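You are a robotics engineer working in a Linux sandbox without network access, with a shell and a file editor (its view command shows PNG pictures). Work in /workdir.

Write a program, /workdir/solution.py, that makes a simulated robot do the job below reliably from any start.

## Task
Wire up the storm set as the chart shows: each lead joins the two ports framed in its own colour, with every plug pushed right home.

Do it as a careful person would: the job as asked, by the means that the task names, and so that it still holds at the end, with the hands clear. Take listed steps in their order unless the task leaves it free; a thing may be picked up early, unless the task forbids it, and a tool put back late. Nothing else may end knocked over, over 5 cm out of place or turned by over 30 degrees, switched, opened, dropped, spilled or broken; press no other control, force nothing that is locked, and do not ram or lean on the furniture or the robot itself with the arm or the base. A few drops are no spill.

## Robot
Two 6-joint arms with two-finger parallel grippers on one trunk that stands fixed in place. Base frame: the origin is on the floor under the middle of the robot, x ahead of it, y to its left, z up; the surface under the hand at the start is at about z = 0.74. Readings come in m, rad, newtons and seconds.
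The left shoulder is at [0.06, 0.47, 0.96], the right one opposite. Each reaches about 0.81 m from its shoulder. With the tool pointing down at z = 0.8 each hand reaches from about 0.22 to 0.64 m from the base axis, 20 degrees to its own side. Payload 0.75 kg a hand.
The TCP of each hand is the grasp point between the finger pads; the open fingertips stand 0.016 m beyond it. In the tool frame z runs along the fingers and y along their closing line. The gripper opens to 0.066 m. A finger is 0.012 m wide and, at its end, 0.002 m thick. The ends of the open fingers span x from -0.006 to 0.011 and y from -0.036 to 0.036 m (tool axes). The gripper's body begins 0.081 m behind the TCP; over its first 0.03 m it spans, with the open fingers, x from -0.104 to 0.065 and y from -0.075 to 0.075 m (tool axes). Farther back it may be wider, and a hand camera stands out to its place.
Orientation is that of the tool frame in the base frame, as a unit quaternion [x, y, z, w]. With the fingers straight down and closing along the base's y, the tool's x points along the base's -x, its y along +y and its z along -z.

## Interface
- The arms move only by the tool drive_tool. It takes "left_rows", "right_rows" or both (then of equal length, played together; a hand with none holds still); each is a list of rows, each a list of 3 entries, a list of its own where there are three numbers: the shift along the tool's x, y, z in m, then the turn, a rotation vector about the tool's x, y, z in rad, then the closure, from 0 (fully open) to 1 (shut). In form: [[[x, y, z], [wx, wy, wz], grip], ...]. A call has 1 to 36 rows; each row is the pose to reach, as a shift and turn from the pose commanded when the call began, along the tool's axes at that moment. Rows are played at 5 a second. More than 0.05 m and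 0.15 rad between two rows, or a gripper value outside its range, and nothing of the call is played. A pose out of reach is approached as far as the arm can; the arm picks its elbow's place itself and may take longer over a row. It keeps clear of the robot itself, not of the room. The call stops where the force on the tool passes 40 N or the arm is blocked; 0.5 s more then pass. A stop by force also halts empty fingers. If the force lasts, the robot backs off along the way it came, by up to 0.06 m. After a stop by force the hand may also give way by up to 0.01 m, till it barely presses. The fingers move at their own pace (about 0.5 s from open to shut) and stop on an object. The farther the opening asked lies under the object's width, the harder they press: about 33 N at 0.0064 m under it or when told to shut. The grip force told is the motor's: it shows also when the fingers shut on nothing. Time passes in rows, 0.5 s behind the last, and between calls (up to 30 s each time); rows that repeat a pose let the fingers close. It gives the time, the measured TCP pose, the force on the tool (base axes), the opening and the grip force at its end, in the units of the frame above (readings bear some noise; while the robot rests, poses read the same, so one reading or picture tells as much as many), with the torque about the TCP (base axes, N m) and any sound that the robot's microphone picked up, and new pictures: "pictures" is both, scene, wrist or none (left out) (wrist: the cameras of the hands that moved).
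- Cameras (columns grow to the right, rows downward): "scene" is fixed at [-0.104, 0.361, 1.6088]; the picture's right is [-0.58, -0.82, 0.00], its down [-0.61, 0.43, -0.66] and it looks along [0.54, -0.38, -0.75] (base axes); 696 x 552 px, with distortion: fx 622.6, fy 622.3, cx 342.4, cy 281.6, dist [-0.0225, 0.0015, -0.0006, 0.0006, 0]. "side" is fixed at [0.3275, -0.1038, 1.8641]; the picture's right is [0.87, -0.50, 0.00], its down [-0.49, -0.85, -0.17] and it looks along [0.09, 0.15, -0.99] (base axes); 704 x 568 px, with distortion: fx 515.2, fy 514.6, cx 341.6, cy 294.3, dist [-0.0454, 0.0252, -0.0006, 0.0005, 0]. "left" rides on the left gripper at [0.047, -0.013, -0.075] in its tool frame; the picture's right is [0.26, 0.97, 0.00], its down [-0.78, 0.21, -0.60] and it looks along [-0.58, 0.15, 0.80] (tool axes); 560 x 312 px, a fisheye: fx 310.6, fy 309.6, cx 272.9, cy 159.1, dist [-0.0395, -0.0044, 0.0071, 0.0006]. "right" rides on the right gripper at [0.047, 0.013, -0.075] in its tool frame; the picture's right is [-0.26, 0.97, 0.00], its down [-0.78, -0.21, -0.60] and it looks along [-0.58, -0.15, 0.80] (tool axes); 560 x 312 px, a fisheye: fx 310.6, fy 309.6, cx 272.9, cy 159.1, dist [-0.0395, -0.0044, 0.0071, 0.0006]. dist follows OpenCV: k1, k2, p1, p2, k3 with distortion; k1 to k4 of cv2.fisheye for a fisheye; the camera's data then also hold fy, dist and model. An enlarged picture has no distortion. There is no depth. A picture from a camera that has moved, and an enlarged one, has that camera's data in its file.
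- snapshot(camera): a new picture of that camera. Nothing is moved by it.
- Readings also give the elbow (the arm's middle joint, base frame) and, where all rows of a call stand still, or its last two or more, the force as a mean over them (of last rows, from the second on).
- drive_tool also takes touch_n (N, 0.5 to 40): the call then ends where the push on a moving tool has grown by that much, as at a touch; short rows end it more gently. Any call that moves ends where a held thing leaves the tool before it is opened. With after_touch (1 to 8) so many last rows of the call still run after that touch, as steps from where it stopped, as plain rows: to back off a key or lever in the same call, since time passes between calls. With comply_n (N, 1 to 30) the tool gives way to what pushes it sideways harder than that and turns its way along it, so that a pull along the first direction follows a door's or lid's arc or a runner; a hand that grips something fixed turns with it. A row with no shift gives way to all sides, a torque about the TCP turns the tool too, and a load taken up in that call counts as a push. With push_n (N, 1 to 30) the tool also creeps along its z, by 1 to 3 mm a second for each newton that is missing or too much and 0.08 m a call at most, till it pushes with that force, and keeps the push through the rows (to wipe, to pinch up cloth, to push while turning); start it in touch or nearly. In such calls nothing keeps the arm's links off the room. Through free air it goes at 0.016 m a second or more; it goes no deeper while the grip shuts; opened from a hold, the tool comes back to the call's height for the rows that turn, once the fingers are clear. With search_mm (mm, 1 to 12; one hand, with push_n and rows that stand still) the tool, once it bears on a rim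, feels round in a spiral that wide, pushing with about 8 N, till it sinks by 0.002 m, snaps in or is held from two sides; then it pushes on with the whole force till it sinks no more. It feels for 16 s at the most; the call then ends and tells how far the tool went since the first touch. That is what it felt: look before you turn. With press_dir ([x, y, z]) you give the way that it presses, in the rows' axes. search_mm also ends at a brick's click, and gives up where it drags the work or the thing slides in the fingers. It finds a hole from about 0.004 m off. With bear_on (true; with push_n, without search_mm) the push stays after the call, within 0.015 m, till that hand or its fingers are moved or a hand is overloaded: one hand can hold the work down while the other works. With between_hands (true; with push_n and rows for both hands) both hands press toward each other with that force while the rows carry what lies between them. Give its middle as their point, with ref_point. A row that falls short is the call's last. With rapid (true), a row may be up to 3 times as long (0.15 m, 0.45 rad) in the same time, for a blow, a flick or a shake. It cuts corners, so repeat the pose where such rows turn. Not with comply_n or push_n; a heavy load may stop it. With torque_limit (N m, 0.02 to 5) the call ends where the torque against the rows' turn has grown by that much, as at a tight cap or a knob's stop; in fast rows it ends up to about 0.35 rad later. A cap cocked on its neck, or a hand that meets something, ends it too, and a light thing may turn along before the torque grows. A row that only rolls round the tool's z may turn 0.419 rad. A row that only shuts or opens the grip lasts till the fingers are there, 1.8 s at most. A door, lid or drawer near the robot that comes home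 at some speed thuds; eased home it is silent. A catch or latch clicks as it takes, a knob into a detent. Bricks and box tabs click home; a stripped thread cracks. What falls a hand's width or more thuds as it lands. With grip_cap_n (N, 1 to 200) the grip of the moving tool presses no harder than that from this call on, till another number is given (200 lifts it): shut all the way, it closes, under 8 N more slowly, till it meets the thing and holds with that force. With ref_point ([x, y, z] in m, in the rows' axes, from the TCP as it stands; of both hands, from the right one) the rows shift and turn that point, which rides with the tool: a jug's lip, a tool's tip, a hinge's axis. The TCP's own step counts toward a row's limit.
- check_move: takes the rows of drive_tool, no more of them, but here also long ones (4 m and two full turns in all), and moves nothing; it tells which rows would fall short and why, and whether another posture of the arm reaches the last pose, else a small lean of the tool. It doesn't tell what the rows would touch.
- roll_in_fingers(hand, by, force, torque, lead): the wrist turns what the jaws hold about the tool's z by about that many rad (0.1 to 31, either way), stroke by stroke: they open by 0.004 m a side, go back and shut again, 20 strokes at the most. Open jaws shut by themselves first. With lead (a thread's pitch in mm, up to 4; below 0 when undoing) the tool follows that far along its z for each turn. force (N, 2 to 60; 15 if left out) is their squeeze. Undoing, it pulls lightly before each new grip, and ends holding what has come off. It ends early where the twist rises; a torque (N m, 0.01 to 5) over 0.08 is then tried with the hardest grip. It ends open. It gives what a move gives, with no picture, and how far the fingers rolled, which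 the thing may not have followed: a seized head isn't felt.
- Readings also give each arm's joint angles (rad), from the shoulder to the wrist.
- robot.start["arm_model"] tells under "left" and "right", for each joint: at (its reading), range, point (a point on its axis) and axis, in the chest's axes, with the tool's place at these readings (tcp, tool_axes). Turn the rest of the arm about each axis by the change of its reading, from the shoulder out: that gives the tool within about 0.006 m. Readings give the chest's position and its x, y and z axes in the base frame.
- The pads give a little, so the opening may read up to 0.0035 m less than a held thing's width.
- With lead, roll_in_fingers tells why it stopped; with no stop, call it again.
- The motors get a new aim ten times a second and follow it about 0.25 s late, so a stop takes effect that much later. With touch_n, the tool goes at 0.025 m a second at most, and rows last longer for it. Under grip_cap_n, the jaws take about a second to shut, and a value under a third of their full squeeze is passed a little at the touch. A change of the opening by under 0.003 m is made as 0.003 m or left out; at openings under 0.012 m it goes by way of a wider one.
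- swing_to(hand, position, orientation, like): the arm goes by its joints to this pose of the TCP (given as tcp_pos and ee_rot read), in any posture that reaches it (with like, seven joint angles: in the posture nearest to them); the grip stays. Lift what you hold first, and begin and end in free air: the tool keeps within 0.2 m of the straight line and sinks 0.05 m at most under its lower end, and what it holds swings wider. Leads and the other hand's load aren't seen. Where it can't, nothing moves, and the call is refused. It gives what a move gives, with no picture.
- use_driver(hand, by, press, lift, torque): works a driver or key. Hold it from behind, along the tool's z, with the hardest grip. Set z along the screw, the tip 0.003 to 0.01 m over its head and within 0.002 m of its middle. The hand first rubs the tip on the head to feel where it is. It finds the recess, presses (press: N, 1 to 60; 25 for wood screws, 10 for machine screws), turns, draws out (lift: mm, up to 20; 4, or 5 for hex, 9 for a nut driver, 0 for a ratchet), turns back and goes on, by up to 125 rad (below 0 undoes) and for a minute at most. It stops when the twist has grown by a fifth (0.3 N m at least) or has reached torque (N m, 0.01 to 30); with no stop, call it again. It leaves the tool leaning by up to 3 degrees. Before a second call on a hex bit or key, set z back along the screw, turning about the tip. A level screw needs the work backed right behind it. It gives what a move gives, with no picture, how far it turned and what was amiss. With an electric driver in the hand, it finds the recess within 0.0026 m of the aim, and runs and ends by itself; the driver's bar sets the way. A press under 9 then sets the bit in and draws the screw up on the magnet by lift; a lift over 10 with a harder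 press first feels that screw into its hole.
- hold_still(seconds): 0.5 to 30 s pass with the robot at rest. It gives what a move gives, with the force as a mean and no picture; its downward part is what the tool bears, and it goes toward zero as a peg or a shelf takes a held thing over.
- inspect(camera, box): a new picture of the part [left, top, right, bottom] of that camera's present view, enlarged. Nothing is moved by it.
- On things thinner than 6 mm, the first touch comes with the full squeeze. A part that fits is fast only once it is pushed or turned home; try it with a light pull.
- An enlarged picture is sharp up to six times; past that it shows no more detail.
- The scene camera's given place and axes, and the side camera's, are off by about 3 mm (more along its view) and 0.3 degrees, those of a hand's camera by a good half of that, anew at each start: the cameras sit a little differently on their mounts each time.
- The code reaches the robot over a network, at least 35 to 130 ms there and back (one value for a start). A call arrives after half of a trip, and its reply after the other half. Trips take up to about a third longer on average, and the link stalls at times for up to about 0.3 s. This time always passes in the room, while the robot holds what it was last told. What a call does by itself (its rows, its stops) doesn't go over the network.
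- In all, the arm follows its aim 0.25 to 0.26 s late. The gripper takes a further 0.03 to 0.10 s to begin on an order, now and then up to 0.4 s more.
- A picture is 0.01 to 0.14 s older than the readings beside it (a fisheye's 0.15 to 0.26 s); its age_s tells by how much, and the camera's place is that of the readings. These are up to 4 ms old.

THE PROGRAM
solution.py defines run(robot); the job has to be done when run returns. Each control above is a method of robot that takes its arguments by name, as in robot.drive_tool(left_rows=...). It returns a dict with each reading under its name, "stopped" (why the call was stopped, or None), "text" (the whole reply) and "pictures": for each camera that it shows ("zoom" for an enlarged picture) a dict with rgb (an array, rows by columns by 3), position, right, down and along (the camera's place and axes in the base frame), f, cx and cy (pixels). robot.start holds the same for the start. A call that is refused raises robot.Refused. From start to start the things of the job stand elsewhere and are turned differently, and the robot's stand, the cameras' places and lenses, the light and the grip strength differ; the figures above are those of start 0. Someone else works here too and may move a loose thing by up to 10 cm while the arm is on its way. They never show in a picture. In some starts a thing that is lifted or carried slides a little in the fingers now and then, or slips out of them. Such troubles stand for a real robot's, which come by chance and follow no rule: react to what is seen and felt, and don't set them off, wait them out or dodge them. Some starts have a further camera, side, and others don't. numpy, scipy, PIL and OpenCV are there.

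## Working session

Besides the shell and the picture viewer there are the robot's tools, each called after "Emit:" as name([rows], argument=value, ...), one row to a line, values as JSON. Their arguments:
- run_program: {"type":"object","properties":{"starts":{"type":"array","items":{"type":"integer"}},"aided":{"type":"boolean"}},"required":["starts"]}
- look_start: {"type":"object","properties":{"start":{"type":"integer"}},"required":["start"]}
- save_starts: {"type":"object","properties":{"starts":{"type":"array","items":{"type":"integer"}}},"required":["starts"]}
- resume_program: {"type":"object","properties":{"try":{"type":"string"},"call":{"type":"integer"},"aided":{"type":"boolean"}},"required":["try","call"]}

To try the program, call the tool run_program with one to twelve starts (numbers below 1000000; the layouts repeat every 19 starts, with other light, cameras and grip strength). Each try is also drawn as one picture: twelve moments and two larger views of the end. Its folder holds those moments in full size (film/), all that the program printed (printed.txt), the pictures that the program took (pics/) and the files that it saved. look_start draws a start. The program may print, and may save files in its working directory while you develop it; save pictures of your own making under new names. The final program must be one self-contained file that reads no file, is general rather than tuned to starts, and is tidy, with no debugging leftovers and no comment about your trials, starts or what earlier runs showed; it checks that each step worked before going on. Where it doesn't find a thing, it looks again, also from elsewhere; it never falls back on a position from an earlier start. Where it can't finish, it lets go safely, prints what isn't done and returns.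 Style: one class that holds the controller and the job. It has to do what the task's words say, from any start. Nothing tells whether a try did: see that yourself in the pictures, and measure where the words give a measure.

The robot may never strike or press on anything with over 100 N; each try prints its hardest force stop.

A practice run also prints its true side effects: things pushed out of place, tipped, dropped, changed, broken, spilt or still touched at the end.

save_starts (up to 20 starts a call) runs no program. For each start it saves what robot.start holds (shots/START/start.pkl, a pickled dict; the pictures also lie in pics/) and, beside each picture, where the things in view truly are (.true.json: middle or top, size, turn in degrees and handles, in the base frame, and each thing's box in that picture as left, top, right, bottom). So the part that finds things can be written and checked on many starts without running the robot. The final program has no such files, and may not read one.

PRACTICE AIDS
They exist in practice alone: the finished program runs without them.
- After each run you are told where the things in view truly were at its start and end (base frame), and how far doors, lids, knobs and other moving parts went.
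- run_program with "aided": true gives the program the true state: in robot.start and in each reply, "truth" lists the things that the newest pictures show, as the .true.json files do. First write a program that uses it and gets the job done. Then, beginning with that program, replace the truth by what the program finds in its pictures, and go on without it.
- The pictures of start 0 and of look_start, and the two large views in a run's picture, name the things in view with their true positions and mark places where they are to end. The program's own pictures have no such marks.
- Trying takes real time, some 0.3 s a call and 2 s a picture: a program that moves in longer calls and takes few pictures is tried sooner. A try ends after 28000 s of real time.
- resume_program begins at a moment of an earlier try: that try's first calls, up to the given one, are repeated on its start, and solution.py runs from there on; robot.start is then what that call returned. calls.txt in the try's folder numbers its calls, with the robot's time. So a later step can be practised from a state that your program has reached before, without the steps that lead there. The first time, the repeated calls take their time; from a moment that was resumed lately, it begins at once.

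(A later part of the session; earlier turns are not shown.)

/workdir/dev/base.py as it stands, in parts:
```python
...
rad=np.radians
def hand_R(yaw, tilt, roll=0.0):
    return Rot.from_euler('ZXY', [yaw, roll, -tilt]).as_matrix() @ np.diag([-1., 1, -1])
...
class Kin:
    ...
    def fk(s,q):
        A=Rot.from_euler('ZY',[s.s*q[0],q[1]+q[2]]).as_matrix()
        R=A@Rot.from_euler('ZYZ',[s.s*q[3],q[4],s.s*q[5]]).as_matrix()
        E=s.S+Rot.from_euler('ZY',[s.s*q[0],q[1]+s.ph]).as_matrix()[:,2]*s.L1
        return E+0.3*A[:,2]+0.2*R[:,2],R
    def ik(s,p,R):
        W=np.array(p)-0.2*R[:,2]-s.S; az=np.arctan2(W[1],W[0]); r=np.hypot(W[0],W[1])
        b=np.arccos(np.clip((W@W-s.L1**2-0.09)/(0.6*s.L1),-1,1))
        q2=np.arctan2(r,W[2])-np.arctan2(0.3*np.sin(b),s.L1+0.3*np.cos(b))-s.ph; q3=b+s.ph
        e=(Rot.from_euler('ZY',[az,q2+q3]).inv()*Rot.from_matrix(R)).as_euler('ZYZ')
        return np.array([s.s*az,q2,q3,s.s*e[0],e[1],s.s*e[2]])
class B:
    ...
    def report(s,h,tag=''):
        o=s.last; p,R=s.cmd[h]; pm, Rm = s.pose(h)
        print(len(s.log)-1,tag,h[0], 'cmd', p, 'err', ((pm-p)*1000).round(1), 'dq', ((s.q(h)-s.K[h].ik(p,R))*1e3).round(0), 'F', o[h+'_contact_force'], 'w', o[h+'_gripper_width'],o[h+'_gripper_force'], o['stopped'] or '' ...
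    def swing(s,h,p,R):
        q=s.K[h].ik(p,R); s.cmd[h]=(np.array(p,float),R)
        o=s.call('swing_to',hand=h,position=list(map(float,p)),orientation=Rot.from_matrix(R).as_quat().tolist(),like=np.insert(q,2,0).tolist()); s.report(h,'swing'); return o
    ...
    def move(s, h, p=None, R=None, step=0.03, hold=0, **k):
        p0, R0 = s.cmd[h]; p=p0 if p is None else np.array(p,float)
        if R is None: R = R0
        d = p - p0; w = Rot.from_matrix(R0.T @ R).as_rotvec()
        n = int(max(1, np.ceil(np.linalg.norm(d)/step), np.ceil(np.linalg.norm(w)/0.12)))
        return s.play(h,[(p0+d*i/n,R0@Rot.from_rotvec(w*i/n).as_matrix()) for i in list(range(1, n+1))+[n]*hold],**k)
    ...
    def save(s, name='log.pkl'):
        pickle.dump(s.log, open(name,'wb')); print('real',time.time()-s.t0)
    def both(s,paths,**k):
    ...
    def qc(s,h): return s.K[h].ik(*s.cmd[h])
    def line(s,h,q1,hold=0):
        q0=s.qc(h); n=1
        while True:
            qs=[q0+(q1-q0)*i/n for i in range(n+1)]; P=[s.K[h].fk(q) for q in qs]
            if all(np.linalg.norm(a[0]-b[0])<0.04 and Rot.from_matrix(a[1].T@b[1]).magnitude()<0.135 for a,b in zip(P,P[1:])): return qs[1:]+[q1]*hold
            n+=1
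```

View /workdir/v/m.png

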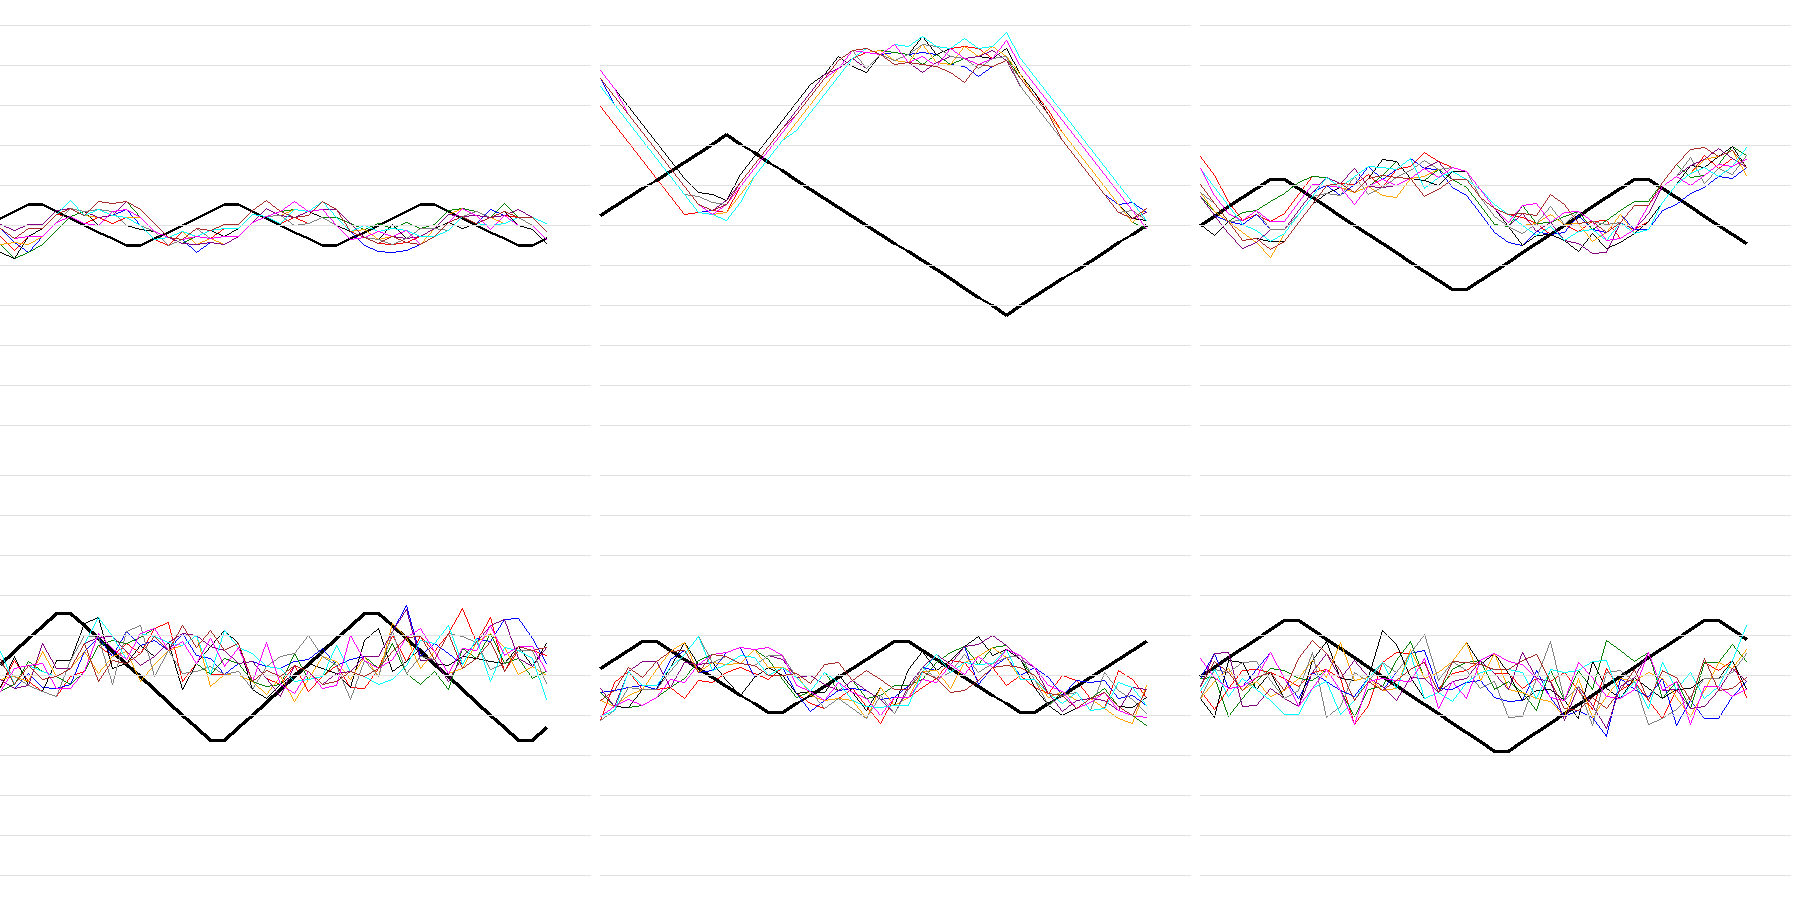

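```bash
cd /workdir; ls; ls dev runs; wc -l dev/*.py; cat dev/base.py
```

```text
dev
pics
runs
shots
solution.py
start0
v
dev:
__pycache__
a1.py
a2.py
a3.py
a4.py
a5.py
a6.py
a7.py
a8.py
a9.py
base.py
cam.py
frames.py
head.py
kin.py
mont.py
sil.py
track.py

runs:
002_start0
003_start0
004_start0
005_start0
005_start1
005_start3
005_start5
005_start7
005_start9
   12 dev/a1.py
   15 dev/a2.py
   19 dev/a3.py
   11 dev/a4.py
   24 dev/a5.py
   20 dev/a6.py
   22 dev/a7.py
   12 dev/a8.py
   25 dev/a9.py
   75 dev/base.py
   24 dev/cam.py
   66 dev/frames.py
   22 dev/head.py
   26 dev/kin.py
   18 dev/mont.py
   37 dev/sil.py
   59 dev/track.py
  487 total
import numpy as np, pickle, cv2, time
from scipy.spatial.transform import Rotation as Rot
np.set_printoptions(precision=4, suppress=True, linewidth=170)
rad=np.radians
def hand_R(yaw, tilt, roll=0.0):
    return Rot.from_euler('ZXY', [yaw, roll, -tilt]).as_matrix() @ np.diag([-1., 1, -1])
JI=[0,1,3,4,5,6]
class Kin:
    def __init__(s,h):
        s.s=1. if h=='right' else -1.; s.S=np.array([0.06,-0.47*s.s,0.96]); s.L1=np.hypot(0.05955,0.3); s.ph=np.arctan2(0.05955,0.3)
    def fk(s,q):
        A=Rot.from_euler('ZY',[s.s*q[0],q[1]+q[2]]).as_matrix()
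        R=A@Rot.from_euler('ZYZ',[s.s*q[3],q[4],s.s*q[5]]).as_matrix()
        E=s.S+Rot.from_euler('ZY',[s.s*q[0],q[1]+s.ph]).as_matrix()[:,2]*s.L1
        return E+0.3*A[:,2]+0.2*R[:,2],R
    def ik(s,p,R):
        W=np.array(p)-0.2*R[:,2]-s.S; az=np.arctan2(W[1],W[0]); r=np.hypot(W[0],W[1])
        b=np.arccos(np.clip((W@W-s.L1**2-0.09)/(0.6*s.L1),-1,1))
        q2=np.arctan2(r,W[2])-np.arctan2(0.3*np.sin(b),s.L1+0.3*np.cos(b))-s.ph; q3=b+s.ph
        e=(Rot.from_euler('ZY',[az,q2+q3]).inv()*Rot.from_matrix(R)).as_euler('ZYZ')
        return np.array([s.s*az,q2,q3,s.s*e[0],e[1],s.s*e[2]])
class B:
    def __init__(s, robot):
        s.r = robot; s.last = robot.start; s.log=[robot.start]
        s.K={h:Kin(h) for h in ('left','right')}
        s.cmd = {h: s.pose(h) for h in ('left','right')}
        s.grip = {'left':0.,'right':0.}; s.t0=time.time()
    def q(s,h): return np.array(s.last[h+'_joint angles'])[JI]
    def pose(s, h):
        return np.array(s.last[h+'_tcp_pos']), Rot.from_quat(s.last[h+'_ee_rot']).as_matrix()
    def call(s, name, **k):
        t=time.time(); o = getattr(s.r, name)(**k)
        o2=dict(o); o2['call']=(name,k); o2['cmd']=dict(s.cmd); o2['real']=time.time()-t; o2['last']={a:b for a,b in s.last.items() if a!='pictures'}; s.log.append(o2)
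        if 'left_tcp_pos' in o: s.last = o
        return o
    def report(s,h,tag=''):
        o=s.last; p,R=s.cmd[h]; pm, Rm = s.pose(h)
        print(len(s.log)-1,tag,h[0], 'cmd', p, 'err', ((pm-p)*1000).round(1), 'dq', ((s.q(h)-s.K[h].ik(p,R))*1e3).round(0), 'F', o[h+'_contact_force'], 'w', o[h+'_gripper_width'],o[h+'_gripper_force'], o['stopped'] or '', 't', o['time_s'])
    def swing(s,h,p,R):
        q=s.K[h].ik(p,R); s.cmd[h]=(np.array(p,float),R)
        o=s.call('swing_to',hand=h,position=list(map(float,p)),orientation=Rot.from_matrix(R).as_quat().tolist(),like=np.insert(q,2,0).tolist()); s.report(h,'swing'); return o
    def play(s,h,poses,grip=None,quiet=False,**k):
        if grip is not None: s.grip[h] = grip
        for i in range(0,len(poses),36):
            p0, R0 = s.cmd[h]; part=poses[i:i+36]
            rows=[[(R0.T@(p-p0)).tolist(),Rot.from_matrix(R0.T@R).as_rotvec().tolist(),s.grip[h]] for p,R in part]
            s.cmd[h]=part[-1]
            o = s.call('drive_tool', **{h+'_rows': rows}, **k)
        if not quiet: s.report(h)
        return o
    def move(s, h, p=None, R=None, step=0.03, hold=0, **k):
        p0, R0 = s.cmd[h]; p=p0 if p is None else np.array(p,float)
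        if R is None: R = R0
        d = p - p0; w = Rot.from_matrix(R0.T @ R).as_rotvec()
        n = int(max(1, np.ceil(np.linalg.norm(d)/step), np.ceil(np.linalg.norm(w)/0.12)))
        return s.play(h,[(p0+d*i/n,R0@Rot.from_rotvec(w*i/n).as_matrix()) for i in list(range(1, n+1))+[n]*hold],**k)
    def zoom(s,cam,c,half): return s.call('inspect',camera=cam,box=[int(c[0]-half),int(c[1]-half),int(c[0]+half),int(c[1]+half)])
    def save(s, name='log.pkl'):
        pickle.dump(s.log, open(name,'wb')); print('real',time.time()-s.t0)
    def both(s,paths,**k):
        n=max(len(v) for v in paths.values())
        for i in range(0,n,36):
            a={}
            for h,qs in paths.items():
                qs=list(qs)+[qs[-1]]*(n-len(qs)); p0,R0=s.cmd[h]; part=[s.K[h].fk(q) for q in qs[i:i+36]]
                a[h+'_rows']=[[(R0.T@(p-p0)).tolist(),Rot.from_matrix(R0.T@R).as_rotvec().tolist(),s.grip[h]] for p,R in part]; s.cmd[h]=part[-1]
            o=s.call('drive_tool',**a,**k)
        return o
    def qc(s,h): return s.K[h].ik(*s.cmd[h])
    def line(s,h,q1,hold=0):
        q0=s.qc(h); n=1
        while True:
            qs=[q0+(q1-q0)*i/n for i in range(n+1)]; P=[s.K[h].fk(q) for q in qs]
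            if all(np.linalg.norm(a[0]-b[0])<0.04 and Rot.from_matrix(a[1].T@b[1]).magnitude()<0.135 for a,b in zip(P,P[1:])): return qs[1:]+[q1]*hold
            n+=1
```

```bash
cd /workdir; cat dev/cam.py dev/frames.py dev/sil.py dev/track.py dev/head.py
```

```text
import numpy as np, cv2
class Cam:
    def __init__(s,d):
        s.rgb=d['rgb']; s.p=np.array(d['position'],float)
        u,_,vt=np.linalg.svd(np.array([d['right'],d['down'],d['along']],float).T); s.R=u@vt
        s.f=np.array([d['f'],d.get('fy',d['f'])]); s.c=np.array([d['cx'],d['cy']])
        s.dist=np.array(d.get('dist',[0]*5),float); s.fish=d.get('model')=='fisheye'
        s.K=np.array([[s.f[0],0,s.c[0]],[0,s.f[1],s.c[1]],[0,0,1]])
    def pix(s,X):
        X=np.asarray(X,float); x,y,z=X[...,0],X[...,1],X[...,2]; k=s.dist
        if s.fish:
            r=np.hypot(x,y)+1e-12; t=np.arctan2(r,z); t2=t*t
            g=t*(1+t2*(k[0]+t2*(k[1]+t2*(k[2]+t2*k[3]))))/r; u,v=x*g,y*g
        else:
            z=np.maximum(z,1e-4); x,y=x/z,y/z; r2=np.minimum(x*x+y*y,2); g=1+r2*(k[0]+r2*(k[1]+r2*k[4]))
            u=x*g+2*k[2]*x*y+k[3]*(r2+2*x*x); v=y*g+k[2]*(r2+2*y*y)+2*k[3]*x*y
        return np.stack([u,v],-1)*s.f+s.c
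    def project(s,P): return s.pix((np.asarray(P,float)-s.p)@s.R)
    def rays(s,px):
        px=np.asarray(px,float).reshape(-1,1,2)
        n=(cv2.fisheye.undistortPoints(px,s.K,s.dist) if s.fish else cv2.undistortPoints(px,s.K,s.dist)).reshape(-1,2)
        d=np.c_[n,np.ones(len(n))]; return d/np.linalg.norm(d,axis=1)[:,None]
    def onplane(s,px,z):
        d=s.rays(px)@s.R.T; return s.p+d*((z-s.p[2])/d[:,2])[:,None]
import numpy as np, cv2
from scipy.spatial.transform import Rotation as Rot
from cam import Cam
def score(rgb,colour):
    a=rgb.astype(np.float32); r,g,b=a[...,0],a[...,1],a[...,2]
    return {'yellow':np.minimum(r,g)-b,'red':r-np.maximum(g,b),'green':g-np.maximum(r,b*0.8),'blue':b-r*0.7-g*0.3,'white':np.minimum(np.minimum(r,g),b)}[colour]
def quads(rgb,colour,minside=10):
    s=cv2.GaussianBlur(score(rgb,colour),(0,0),0.6); out=[]
    for t in ((40,55,70,90,110,130,155,180) if colour=='white' else (6,10,15,22,32,45,65,90)):
        cs,hi=cv2.findContours((s>t).astype(np.uint8),cv2.RETR_CCOMP,cv2.CHAIN_APPROX_NONE)
        for c,h in zip(cs,hi[0] if hi is not None else []):
            if h[3]<0: continue
            a=cv2.contourArea(c); A=cv2.contourArea(cs[h[3]])
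            if a<minside**2 or not 0.4<a/A<0.85: continue
            q=cv2.approxPolyDP(cs[h[3]],0.04*cv2.arcLength(cs[h[3]],True),True)
            if len(q)!=4 or cv2.contourArea(q)<0.85*A: continue
            q=q.reshape(4,2).astype(float)
            if all(np.linalg.norm(q.mean(0)-o.mean(0))>5 for o in out): out.append(q)
    return out
def sample(img,uv): 
    return cv2.remap(img,uv[...,0].astype(np.float32),uv[...,1].astype(np.float32),cv2.INTER_LINEAR,borderMode=cv2.BORDER_REPLICATE)
def edges(img,uv,n,reach):
    """strongest fall of img along n within reach px"""
    t=np.arange(-reach-1,reach+1.01,0.5); tg=np.c_[-n[:,1],n[:,0]]
    prof=sum(sample(img,uv[:,None]+n[:,None]*t[None,:,None]+k*tg[:,None]) for k in (-1,0,1))/3
    g=prof[:,:-2]-prof[:,2:]; t=t[1:-1]
    i=np.clip(g.argmax(1),1,len(t)-2); r=np.arange(len(uv)); a,b,c=g[r,i-1],g[r,i],g[r,i+1]
    d=np.clip(0.5*(a-c)/np.minimum(a-2*b+c,-1e-6),-1,1)
    return t[i]+0.5*d,b
def ring(outer,inner,n=14):
    P=[];N=[];K=[]
    for k,(h,sg) in enumerate(((outer,1),(inner,-1))):
        for d in ((1,0),(0,1),(-1,0),(0,-1)):
            for u in np.linspace(-1,1,n)*(inner-0.001):
                P.append([0,d[0]*(h+0.001)-d[1]*u,d[1]*h+d[0]*u]); N.append([0,d[0]*sg,d[1]*sg]); K.append(k)
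    return np.array(P),np.array(N,float),np.array(K)
def refine(cam,colour,p,R,outer=0.015,inner=0.012,verbose=False):
    """p,R: frame pose in base (x into the device)"""
    img=cv2.GaussianBlur(score(cam.rgb,colour),(0,0),0.7); P,N,K=ring(outer,inner); T=np.cross(N,[1,0,0])
    pxm=cam.f[0]/np.linalg.norm(p-cam.p); bias=np.zeros(2)
    for it,reach in enumerate((0.003,0.002,0.0012,0.0012,0.001)):
        X=P@R.T+p; uv=cam.project(X); tg=cam.project(X+1e-4*T@R.T)-uv; n=np.c_[-tg[:,1],tg[:,0]]; n/=np.linalg.norm(n,axis=1)[:,None]
        dn=((cam.project(X+1e-4*N@R.T)-uv)*n).sum(1)/1e-4; n*=np.sign(dn)[:,None]; dn=abs(dn)
        d,g=edges(img,uv,n,max(2,round(reach*pxm))); tgt=uv+n*d[:,None]
        H,W=img.shape; ok=(g>0.4*np.percentile(g,75))&(uv>3).all(1)&(uv<[W-4,H-4]).all(1)
        for _ in range(4):
            X=P@R.T+p; uv=cam.project(X); r=((tgt-uv)*n).sum(1)-dn*bias[K]
            G=np.stack([((cam.project(X+1e-5*e)-uv)*n).sum(1)/1e-5 for e in np.eye(3)],1)
            Jm=np.c_[G,np.cross(X-p,G),dn*(K==0),dn*(K==1)]
            Jm=np.c_[Jm[:,:6],Jm[:,6]+Jm[:,7]]
            sg=max(0.1,1.5*np.median(abs(r[ok]))); w=ok/(1+(r/sg/2)**2)/sg**2
            Hs=Jm.T@(Jm*w[:,None]); dx=np.linalg.solve(Hs+1e-3*np.eye(7),Jm.T@(w*r))
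            p=p+dx[:3]; R=Rot.from_rotvec(dx[3:6]).as_matrix()@R; bias+=dx[6]
    return p,R,dict(sg=sg,ok=ok.mean(),bias=bias[0],sd=np.sqrt(np.diag(np.linalg.inv(Hs))),pts=tgt[ok],X=P[ok],n=n[ok],K=K[ok])
def find(cam,outer=0.015,inner=0.012):
    out=[]
    for colour in ('yellow','red','white','blue','green'):
        for q in quads(cam.rgb,colour):
            d=cam.rays(q)@cam.R.T
            if (d[:,0]<0.1).any(): continue
            yz=d[:,1:]/d[:,:1]; side=np.sqrt(cv2.contourArea(yz.astype(np.float32)*1000))/1000
            p=cam.p+np.r_[1,yz.mean(0)]*0.031/side
            try: p,R,info=refine(cam,colour,p,np.eye(3),outer,inner)
            except Exception as e: continue
            out.append((colour,p,R,info))
    return out
import numpy as np, cv2
from scipy.spatial.transform import Rotation as Rot
from frames import score, edges, sample
def sphere(n=7):
    a=np.linspace(0,np.pi/2,n); A,B=np.meshgrid(a,a)
    return np.unique(np.round(np.c_[(np.cos(A)*np.cos(B)).ravel(),(np.sin(A)*np.cos(B)).ravel(),np.sin(B).ravel()],9),axis=0)
SP=sphere(); SG=np.array([[i,j,k] for i in(-1,1) for j in(-1,1) for k in(-1,1)],float)
def rbox(half,r): return (SG[:,None]*(np.array(half)-r+r*SP[None])).reshape(-1,3)
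def outline(cam,V,p,R,n=120):
    uv=cam.project(V@R.T+p); h=cv2.convexHull(uv.astype(np.float32),returnPoints=False)[:,0]; g=np.roll(h,-1)
    L=np.linalg.norm(uv[g]-uv[h],axis=1); c=np.r_[0,np.cumsum(L)]; t=(np.arange(n)+.5)/n*c[-1]; i=np.searchsorted(c,t)-1; f=((t-c[i])/L[i])[:,None]
    d=(uv[g]-uv[h])[i]/L[i][:,None]; nn=np.c_[d[:,1],-d[:,0]]
    nn*=np.sign(((uv[h][i]-uv.mean(0))*nn).sum(1))[:,None]
    return h[i],g[i],f,nn
def fit(cam,img,model,x,prior,reach=(20,12,8,5,4,3),keep=None):
    """model(x)->V,p,R"""
    x=np.array(x,float); x0=x.copy(); prior=np.array(prior,float)
    for rc in reach:
        V,p,R=model(x); h,g,f,n=outline(cam,V,p,R)
        def pts(x):
            V,p,R=model(x); return cam.project((V[h]*(1-f)+V[g]*f)@R.T+p)
        uv=pts(x); d,gr=edges(img,uv,n,rc); tgt=uv+n*d[:,None]; ok=gr>0.25*np.percentile(gr,75)
        H,W=img.shape; ok&=(uv>3).all(1)&(uv<[W-4,H-4]).all(1)
        if keep: ok&=keep(V[h]*(1-f)+V[g]*f)
        for _ in range(4):
            uv=pts(x); r=((tgt-uv)*n).sum(1)
            Jm=np.stack([((pts(x+1e-3*prior[i]*np.eye(len(x))[i])-uv)*n).sum(1)/1e-3 for i in range(len(x))],1)
            sg=max(0.3,1.5*np.median(abs(r[ok]))); w=ok/(1+(r/sg/2)**2)**2/sg**2
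            Hs=Jm.T@(Jm*w[:,None])+np.eye(len(x))
            x=x+prior*np.linalg.solve(Hs,Jm.T@(w*r)-(x-x0)/prior)
    return x,dict(sg=sg,uv=uv,tgt=tgt,ok=ok&(abs(r)<3*sg),sd=prior*np.sqrt(np.diag(np.linalg.inv(Hs))))
def draw(cam,info,extra=()):
    im=cam.rgb.copy()
    for u,t,k in zip(info['uv'],info['tgt'],info['ok']):
        cv2.circle(im,tuple((u*16).astype(int)),16,(0,255,0) if k else (255,0,255),-1,cv2.LINE_AA,4)
    for P in extra: cv2.circle(im,tuple((cam.project(P)*16).astype(int)),20,(0,255,255),-1,cv2.LINE_AA,4)
    return im
import numpy as np, cv2
from scipy.spatial.transform import Rotation as Rot
from frames import sample
RES=0.0002
def face_view(cam,p,R,hy=0.03,lo=0.033,hi=0.034):
    Z,Y=np.meshgrid(np.arange(-lo,hi,RES),np.arange(-hy,hy,RES),indexing='ij')
    uv=cam.project(np.stack([0*Y,Y,Z],-1)@R.T+p); H,W=cam.rgb.shape[:2]
    ok=(uv>2).all(-1)&(uv<[W-3,H-3]).all(-1)
    return sample(np.sqrt(cam.rgb.astype(np.float32)),uv),ok,Y,Z
def gradients(im,s):
    b=cv2.GaussianBlur(im,(0,0),s)
    return cv2.Sobel(b,-1,1,0)/8,cv2.Sobel(b,-1,0,1)/8
class Face:
    def __init__(s,cam,p,R):
        im,ok,Y,Z=face_view(cam,p,R); gy,gz=gradients(im,1.0)
        ang=0.5*np.arctan2(2*(gy*gz).sum(-1),(gy*gy-gz*gz).sum(-1)); c,n=np.cos(ang),np.sin(ang)
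        g=gy*c[...,None]+gz*n[...,None]; m=np.linalg.norm(g,axis=-1)
        I,Jx=np.indices(m.shape).astype(np.float32)
        a,b=(sample(m,np.stack([Jx+k*c,I+k*n],-1)) for k in(-1,1))
        use=(m>a)&(m>=b)&(m>0.35)&cv2.erode(ok.astype(np.uint8),np.ones((9,9))).astype(bool)&((abs(Y)<0.0185)|(abs(Z)>0.018))
        d=(0.5*(a-b)/np.minimum(a-2*m+b,-1e-6))[use]*RES
        s.N=np.c_[0*d,c[use],n[use]]; s.P=np.c_[0*d,Y[use],Z[use]]+s.N*d[:,None]; s.sig=g[use]/m[use][:,None]; s.mag=m[use]
        k=np.random.default_rng(0).permutation(len(d))[:1500]
        s.N,s.P,s.sig,s.mag=s.N[k],s.P[k],s.sig[k],s.mag[k]
        s.ref=im
    def coarse(s,cam,p,R,span):
        best=(-1,p); ray=(p-cam.p)/((p-cam.p)@R[:,0]); k=int(span/RES/2)
        for dx in np.arange(-span,span+1e-6,0.003):
            im,ok,Y,Z=face_view(cam,p+ray*dx,R,0.03+span,0.033+span,0.034+span); gy,gz=(cv2.resize(g*ok[...,None],None,fx=.5,fy=.5,interpolation=cv2.INTER_AREA) for g in gradients(im,2.0))
            G=np.concatenate([gy,gz],-1); G/=np.linalg.norm(G,axis=-1,keepdims=True)+0.1
            T=np.zeros((G.shape[0]-2*k,G.shape[1]-2*k,6),np.float32)
            ij=np.clip(np.round((s.P[:,[2,1]]+[0.033,0.03])/RES/2-0.25).astype(int),0,np.array(T.shape[:2])-1)
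            T[ij[:,0],ij[:,1]]=np.c_[s.sig*s.N[:,1:2],s.sig*s.N[:,2:3]]
            C=sum(cv2.matchTemplate(np.ascontiguousarray(G[...,a:a+3]),np.ascontiguousarray(T[...,a:a+3]),cv2.TM_CCORR) for a in(0,3))
            i,j=np.unravel_index(C.argmax(),C.shape)
            if C.max()>best[0]: best=(C.max(),p+ray*dx+R@[0,(j-k)*2*RES,(i-k)*2*RES])
        return best
    def track(s,cam,p0,R0,span=0.006,sp=0.004,sr=0.006):
        sc,p=s.coarse(cam,p0,R0,span); R=R0.copy()
        img=cv2.GaussianBlur(np.sqrt(cam.rgb.astype(np.float32)),(0,0),0.8); H,W=img.shape[:2]
        for reach in (0.0008,0.0006,0.0004):
            t=np.arange(-reach-1e-4,reach+1.01e-4,1e-4); X=s.P@R.T+p
            uv=cam.project(X); step=(cam.project(X+1e-4*s.N@R.T)-uv)/1e-4
            g=((sample(img,uv[:,None]+step[:,None]*(t+RES)[None,:,None])-sample(img,uv[:,None]+step[:,None]*(t-RES)[None,:,None]))/2)
            v=(g*s.sig[:,None]).sum(-1); i=v.argmax(1); r=np.arange(len(v)); inner=(i>0)&(i<len(t)-1); i=np.clip(i,1,len(t)-2)
            a,b,c=v[r,i-1],v[r,i],v[r,i+1]; d=t[i]+1e-4*np.clip(0.5*(a-c)/np.minimum(a-2*b+c,-1e-6),-1,1)
            ok=inner&(b>0.35*s.mag)&(b>0.9*np.linalg.norm(g[r,i],axis=1))&(uv>3).all(1)&(uv<[W-4,H-4]).all(1)
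            if ok.sum()<20: return None
            rays=cam.rays((uv+step*d[:,None])[ok])@cam.R.T; P,N=s.P[ok],s.N[ok]
            def res(p,R):
                e=(cam.p-p)@R; dd=rays@R; return ((e-dd*(e[0]/dd[:,:1])-P)*N).sum(1)
            for _ in range(4):
                r0=res(p,R); Jm=np.stack([(res(p+1e-6*e[:3],Rot.from_rotvec(1e-6*e[3:]).as_matrix()@R)-r0)/1e-6 for e in np.eye(6)],1)
                sg=max(4e-5,1.5*np.median(abs(r0))); w=1/(1+(r0/sg/2)**2)**2/sg**2/10
                pri=np.diag(1/np.r_[[sp]*3,[sr]*3]**2); Hs=Jm.T@(Jm*w[:,None])+pri
                dx=-np.linalg.solve(Hs,Jm.T@(w*r0)+pri@np.r_[p-p0,Rot.from_matrix(R@R0.T).as_rotvec()])
                p=p+dx[:3]; R=Rot.from_rotvec(dx[3:]).as_matrix()@R
        good=np.zeros(len(ok),bool); good[np.where(ok)[0][abs(r0)<3*sg]]=True
        return p,R,dict(sc=sc,n=good.sum(),sg=sg,sd=np.sqrt(np.diag(np.linalg.inv(Hs))),uv=cam.project(s.P@R.T+p),ok=good)
import sys; sys.path.insert(0,'/workdir/dev')
import warnings; warnings.simplefilter('ignore')
from base import *
from cam import Cam
from frames import find, score
from sil import rbox, fit
from track import Face
BODY=rbox([0.0139,0.007,0.007],0.0032)
MOUNT={'left':(np.array([0.047,-0.013,-0.075]),np.array([[0.2572,0.9664,0],[-0.7753,0.2063,-0.597],[-0.577,0.1535,0.8022]]).T)}
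def measure(b,h,F,port,x,colour='red'):
    o=b.zoom(h,[273,168],118); c=Cam(o['pictures']['zoom'])
    mp,mR=MOUNT[h]; Rt=Rot.from_matrix(c.R@mR.T).as_matrix(); pt=c.p-Rt@mp
    def model(x): return BODY,pt+Rt@x[:3],Rt@(Rot.from_euler('y',np.pi)*Rot.from_euler('YZX',x[3:6])).as_matrix()
    x,inf=fit(c,cv2.GaussianBlur(score(c.rgb,colour),(0,0),1),model,x,[.003,.002,.003,.05,.03,.03],reach=(12,8,5,4,3,3),keep=lambda X:(X[:,0]>-0.008)|(X[:,2]>-0.003)|(abs(X[:,1])>0.006))
    _,pb,Rb=model(x); tip=pb+Rb[:,0]*0.0237
    p,R,i2=F.track(c,*port,0.009)
    e=(tip-p)@R; a=np.degrees(Rot.from_matrix(R.T@Rb).as_rotvec())
    print('   tip-port',(e*1e3).round(2),'ang',a.round(2),'| hand',(x[:3]*1e3).round(2),np.degrees(x[3:]).round(2),'sg %.2f'%inf['sg'],'| port',p,np.degrees(Rot.from_matrix(R).as_rotvec()).round(2),i2['n'])
    return x,(p,R),tip,Rb,(pt,Rt)
def reference():
    L=pickle.load(open('/workdir/runs/002_start0/log.pkl','rb'))
    c=Cam(L[6]['pictures']['zoom']); f=min((f for f in find(c) if f[0]=='red'),key=lambda f:f[1][1]); return Face(c,f[1],f[2]),(f[1],f[2])
```

View /workdir/start0/pics/000_scene.png

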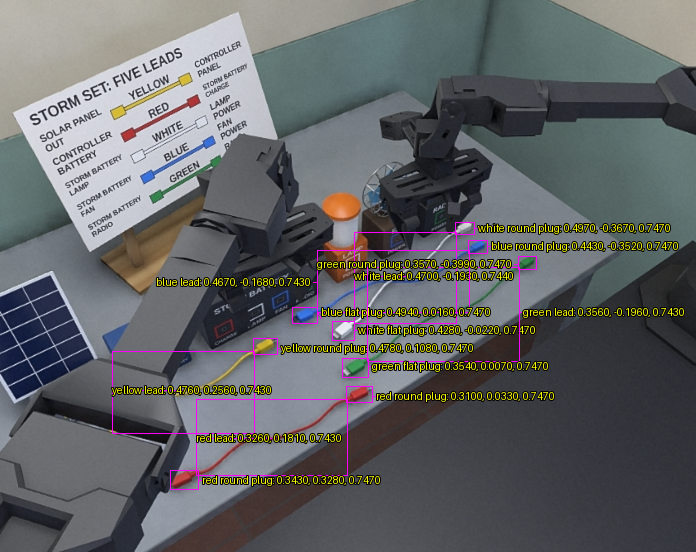

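```bash
cd /workdir; cat > solution.py <<'E'
import sys; sys.path.insert(0,'/workdir/dev')
from base import *
def run(robot):
    b=B(robot); rng=np.random.default_rng(1)
    try:
        for h,s in (('left',1),('right',-1)): b.swing(h,[0.33,0.3*s,1.0],hand_R(0,rad(20)))
        for i in range(14):
            tg={}
            for h,s in (('left',1),('right',-1)):
                while True:
                    x=rng.uniform(0.26,0.5); p=np.array([x,s*rng.uniform(0.13,0.5),rng.uniform(0.80,0.9) if x<0.36 else rng.uniform(1.0,1.03)])
                    q=b.K[h].ik(p,hand_R(rng.uniform(-.3,.3),rad(rng.uniform(10,35))))
                    P=[b.K[h].fk(u)[0] for u in b.line(h,q)]
                    if q[4]>0.3 and abs(q[3])<1.4 and q[2]>0.5 and all(u[0]<0.37 or u[2]>0.97 for u in P): break
                tg[h]=q
            b.both({h:b.line(h,tg[h],1) for h in tg})
            for k in range(4):
                sg=rng.choice([-1,1],6)
                d=sg*np.array([.02,.05,.035,.03,.03,.03])*(1 if k<3 else 0.3) if k%2==0 else d*0.3
                b.both({h:b.line(h,b.qc(h)+d,0) for h in tg})
        b.swing('left',[0.33,0.45,0.9],hand_R(0,0)); b.swing('right',[0.26,-0.2,0.9],hand_R(0,0))
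        b.move('right',[0.26,-0.2,0.785],grip=1.0,hold=2)
        b.move('right',[0.26,-0.2,0.76],hold=2,step=0.006)
        K=np.array([43,265,227,78,37,10.4])
        def jac(h,q):
            p,R=b.K[h].fk(q); return np.array([(b.K[h].fk(q+1e-6*e)[0]-p)/1e-6 for e in np.eye(6)]).T
        q0=b.qc('right'); J=jac('right',b.q('right'))
        for F in ([0,0,-8],[0,0,-14],[0,0,-20],[5,0,-20],[-5,0,-20],[0,5,-20],[0,-5,-20],[0,0,-20],[0,0,-10],[0,0,0]):
            b.both({'right':b.line('right',q0+J.T@F/K,3)}); b.report('right',str(F))
        b.move('right',[0.26,-0.2,0.9])
    finally: b.save()
E
```

```text
(no output)
```

Emit:
run_program(starts=[0], aided=true)

```text
start 0: the program ran to its end; ended at 99 s after 87 calls; force stops 0; side effects: none; picture: runs/006_start0/film.png
truly, at the start (base frame, m): yellow lead middle [0.476, 0.256, 0.743]; yellow round plug middle [0.474, 0.404, 0.747], turned 1.0 degrees; yellow round plug middle [0.478, 0.108, 0.747], turned -179.0 degrees; red lead middle [0.326, 0.181, 0.743]; red round plug middle [0.343, 0.328, 0.747], turned -6.0 degrees; red round plug middle [0.31, 0.033, 0.747], turned 174.0 degrees; white lead middle [0.47, -0.193, 0.744]; white flat plug middle [0.428, -0.022, 0.747], turned 10.0 degrees; white round plug middle [0.497, -0.367, 0.747], turned 180.0 degrees; blue lead middle [0.467, -0.168, 0.743]; blue flat plug middle [0.494, 0.016, 0.747], turned -5.0 degrees; blue round plug middle [0.443, -0.352, 0.747], turned 178.0 degrees; green lead middle [0.356, -0.196, 0.743]; green flat plug middle [0.354, 0.007, 0.747], turned 0.0 degrees; green round plug middle [0.357, -0.399, 0.747], turned -180.0 degrees
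truly, at the end (base frame, m): yellow lead middle [0.476, 0.256, 0.743]; yellow round plug middle [0.474, 0.404, 0.747], turned 1.0 degrees; yellow round plug middle [0.478, 0.108, 0.747], turned -179.0 degrees; red lead middle [0.326, 0.181, 0.743]; red round plug middle [0.343, 0.328, 0.747], turned -6.0 degrees; red round plug middle [0.31, 0.033, 0.747], turned 174.0 degrees; white lead middle [0.47, -0.193, 0.744]; white flat plug middle [0.428, -0.022, 0.747], turned 10.0 degrees; white round plug middle [0.497, -0.367, 0.747], turned 180.0 degrees; blue lead middle [0.467, -0.168, 0.743]; blue flat plug middle [0.494, 0.016, 0.747], turned -5.0 degrees; blue round plug middle [0.443, -0.352, 0.747], turned 178.0 degrees; green lead middle [0.356, -0.196, 0.743]; green flat plug middle [0.354, 0.007, 0.747], turned 0.0 degrees; green round plug middle [0.357, -0.399, 0.747], turned -180.0 degrees
1 swing l cmd [0.33 0.3  1.  ] err [-0.2 -1.5 -8. ] dq [ 1. 29. -4.  6.  6. -1.] F [3.2, -3.3, 0.3] w 0.0659 0.1  t 1.6
2 swing r cmd [ 0.33 -0.3   1.  ] err [-0.3  1.6 -7.4] dq [ 2. 29. -5.  5. 10.  2.] F [2.6, 3.1, 1.5] w 0.0659 0.0  t 3.4
73 swing l cmd [0.33 0.45 0.9 ] err [-1.1 -0.9 -6.5] dq [ 3. 29. -5. -0.  5. -1.] F [4.8, -0.3, -0.5] w 0.0659 0.1  t 78.5
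74 swing r cmd [ 0.26 -0.2   0.9 ] err [ 2.  -1.9 -9.7] dq [-4. 29.  0. -7. -8. -4.] F [3.4, 3.5, -1.2] w 0.0659 0.0  t 79.8
75  r cmd [ 0.26  -0.2    0.785] err [-0.3 -1.2  1.6] dq [-1. -4. -1. -2. 11. -1.] F [0.3, 0.9, 2.7] w 0.0 25.7  t 81.5
76  r cmd [ 0.26 -0.2   0.76] err [-0.3 -0.9 -0.2] dq [-1.  2.  0. -2.  5. -1.] F [0.6, 1.6, 1.8] w 0.0 26.1  t 83.5
77 [0, 0, -8] r cmd [ 0.2573 -0.2037  0.7557] err [-0.2 -1.  -0.2] dq [-1.  1.  1. -2. -1. -1.] F [1.1, 0.4, 2.1] w 0.0 26.1  t 84.8
78 [0, 0, -14] r cmd [ 0.2552 -0.2064  0.7526] err [-0.  -0.9 -0.7] dq [-1.  2.  1. -2. -1. -1.] F [0.4, 0.5, 1.6] w 0.0 25.8  t 86.2
79 [0, 0, -20] r cmd [ 0.2531 -0.2092  0.7495] err [0.7 0.1 0.1] dq [-1.  1. -1. -2. -1. -1.] F [0.5, 1.2, 2.2] w 0.0 25.4  t 87.5
80 [5, 0, -20] r cmd [ 0.2656 -0.2107  0.751 ] err [-2.2 -1.4 -2. ] dq [ 2.  6.  3.  4.  0. -4.] F [-0.9, 0.9, 2.4] w 0.0 25.6  t 88.9
81 [-5, 0, -20] r cmd [ 0.2407 -0.2082  0.7481] err [ 1.  -0.1  0. ] dq [-4. -1.  1.  4. -4. -6.] F [0.6, 1.0, 0.8] w 0.0 25.4  t 90.2
82 [0, 5, -20] r cmd [ 0.2517 -0.1975  0.7516] err [-5.  -2.9 -2.7] dq [ 4.  6.  7.  8.  6. -4.] F [-2.9, -1.6, 3.1] w 0.0 25.8  t 91.6
83 [0, -5, -20] r cmd [ 0.2542 -0.2209  0.7476] err [-0.9  1.5 -0.2] dq [ 6.  3. -2.  1. -1.  1.] F [-0.6, 0.4, 1.1] w 0.0 25.9  t 92.9
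84 [0, 0, -20] r cmd [ 0.2531 -0.2092  0.7495] err [-1.6 -3.9 -2.6] dq [-1.  6.  6. -3. -1.  1.] F [-0.1, -1.4, 1.6] w 0.0 25.7  t 94.3
85 [0, 0, -10] r cmd [ 0.2566 -0.2046  0.7547] err [-3.8 -6.5 -6.9] dq [-1. 19.  6. -2.  3.  1.] F [-1.1, -1.5, -0.2] w 0.0 26.0  t 95.7
86 [0, 0, 0] r cmd [ 0.26 -0.2   0.76] err [ -6.3  -9.6 -11.2] dq [-1. 30. 11. -2.  1. -1.] F [-0.1, -1.0, -4.1] w 0.0 26.1  t 97.0
87  r cmd [ 0.26 -0.2   0.9 ] err [ -1.5  -3.5 -12.5] dq [-1. 36.  2. -2.  4.  1.] F [0.6, -0.7, -2.8] w 0.0 25.8  t 98.5
real 159.00371861457825
```

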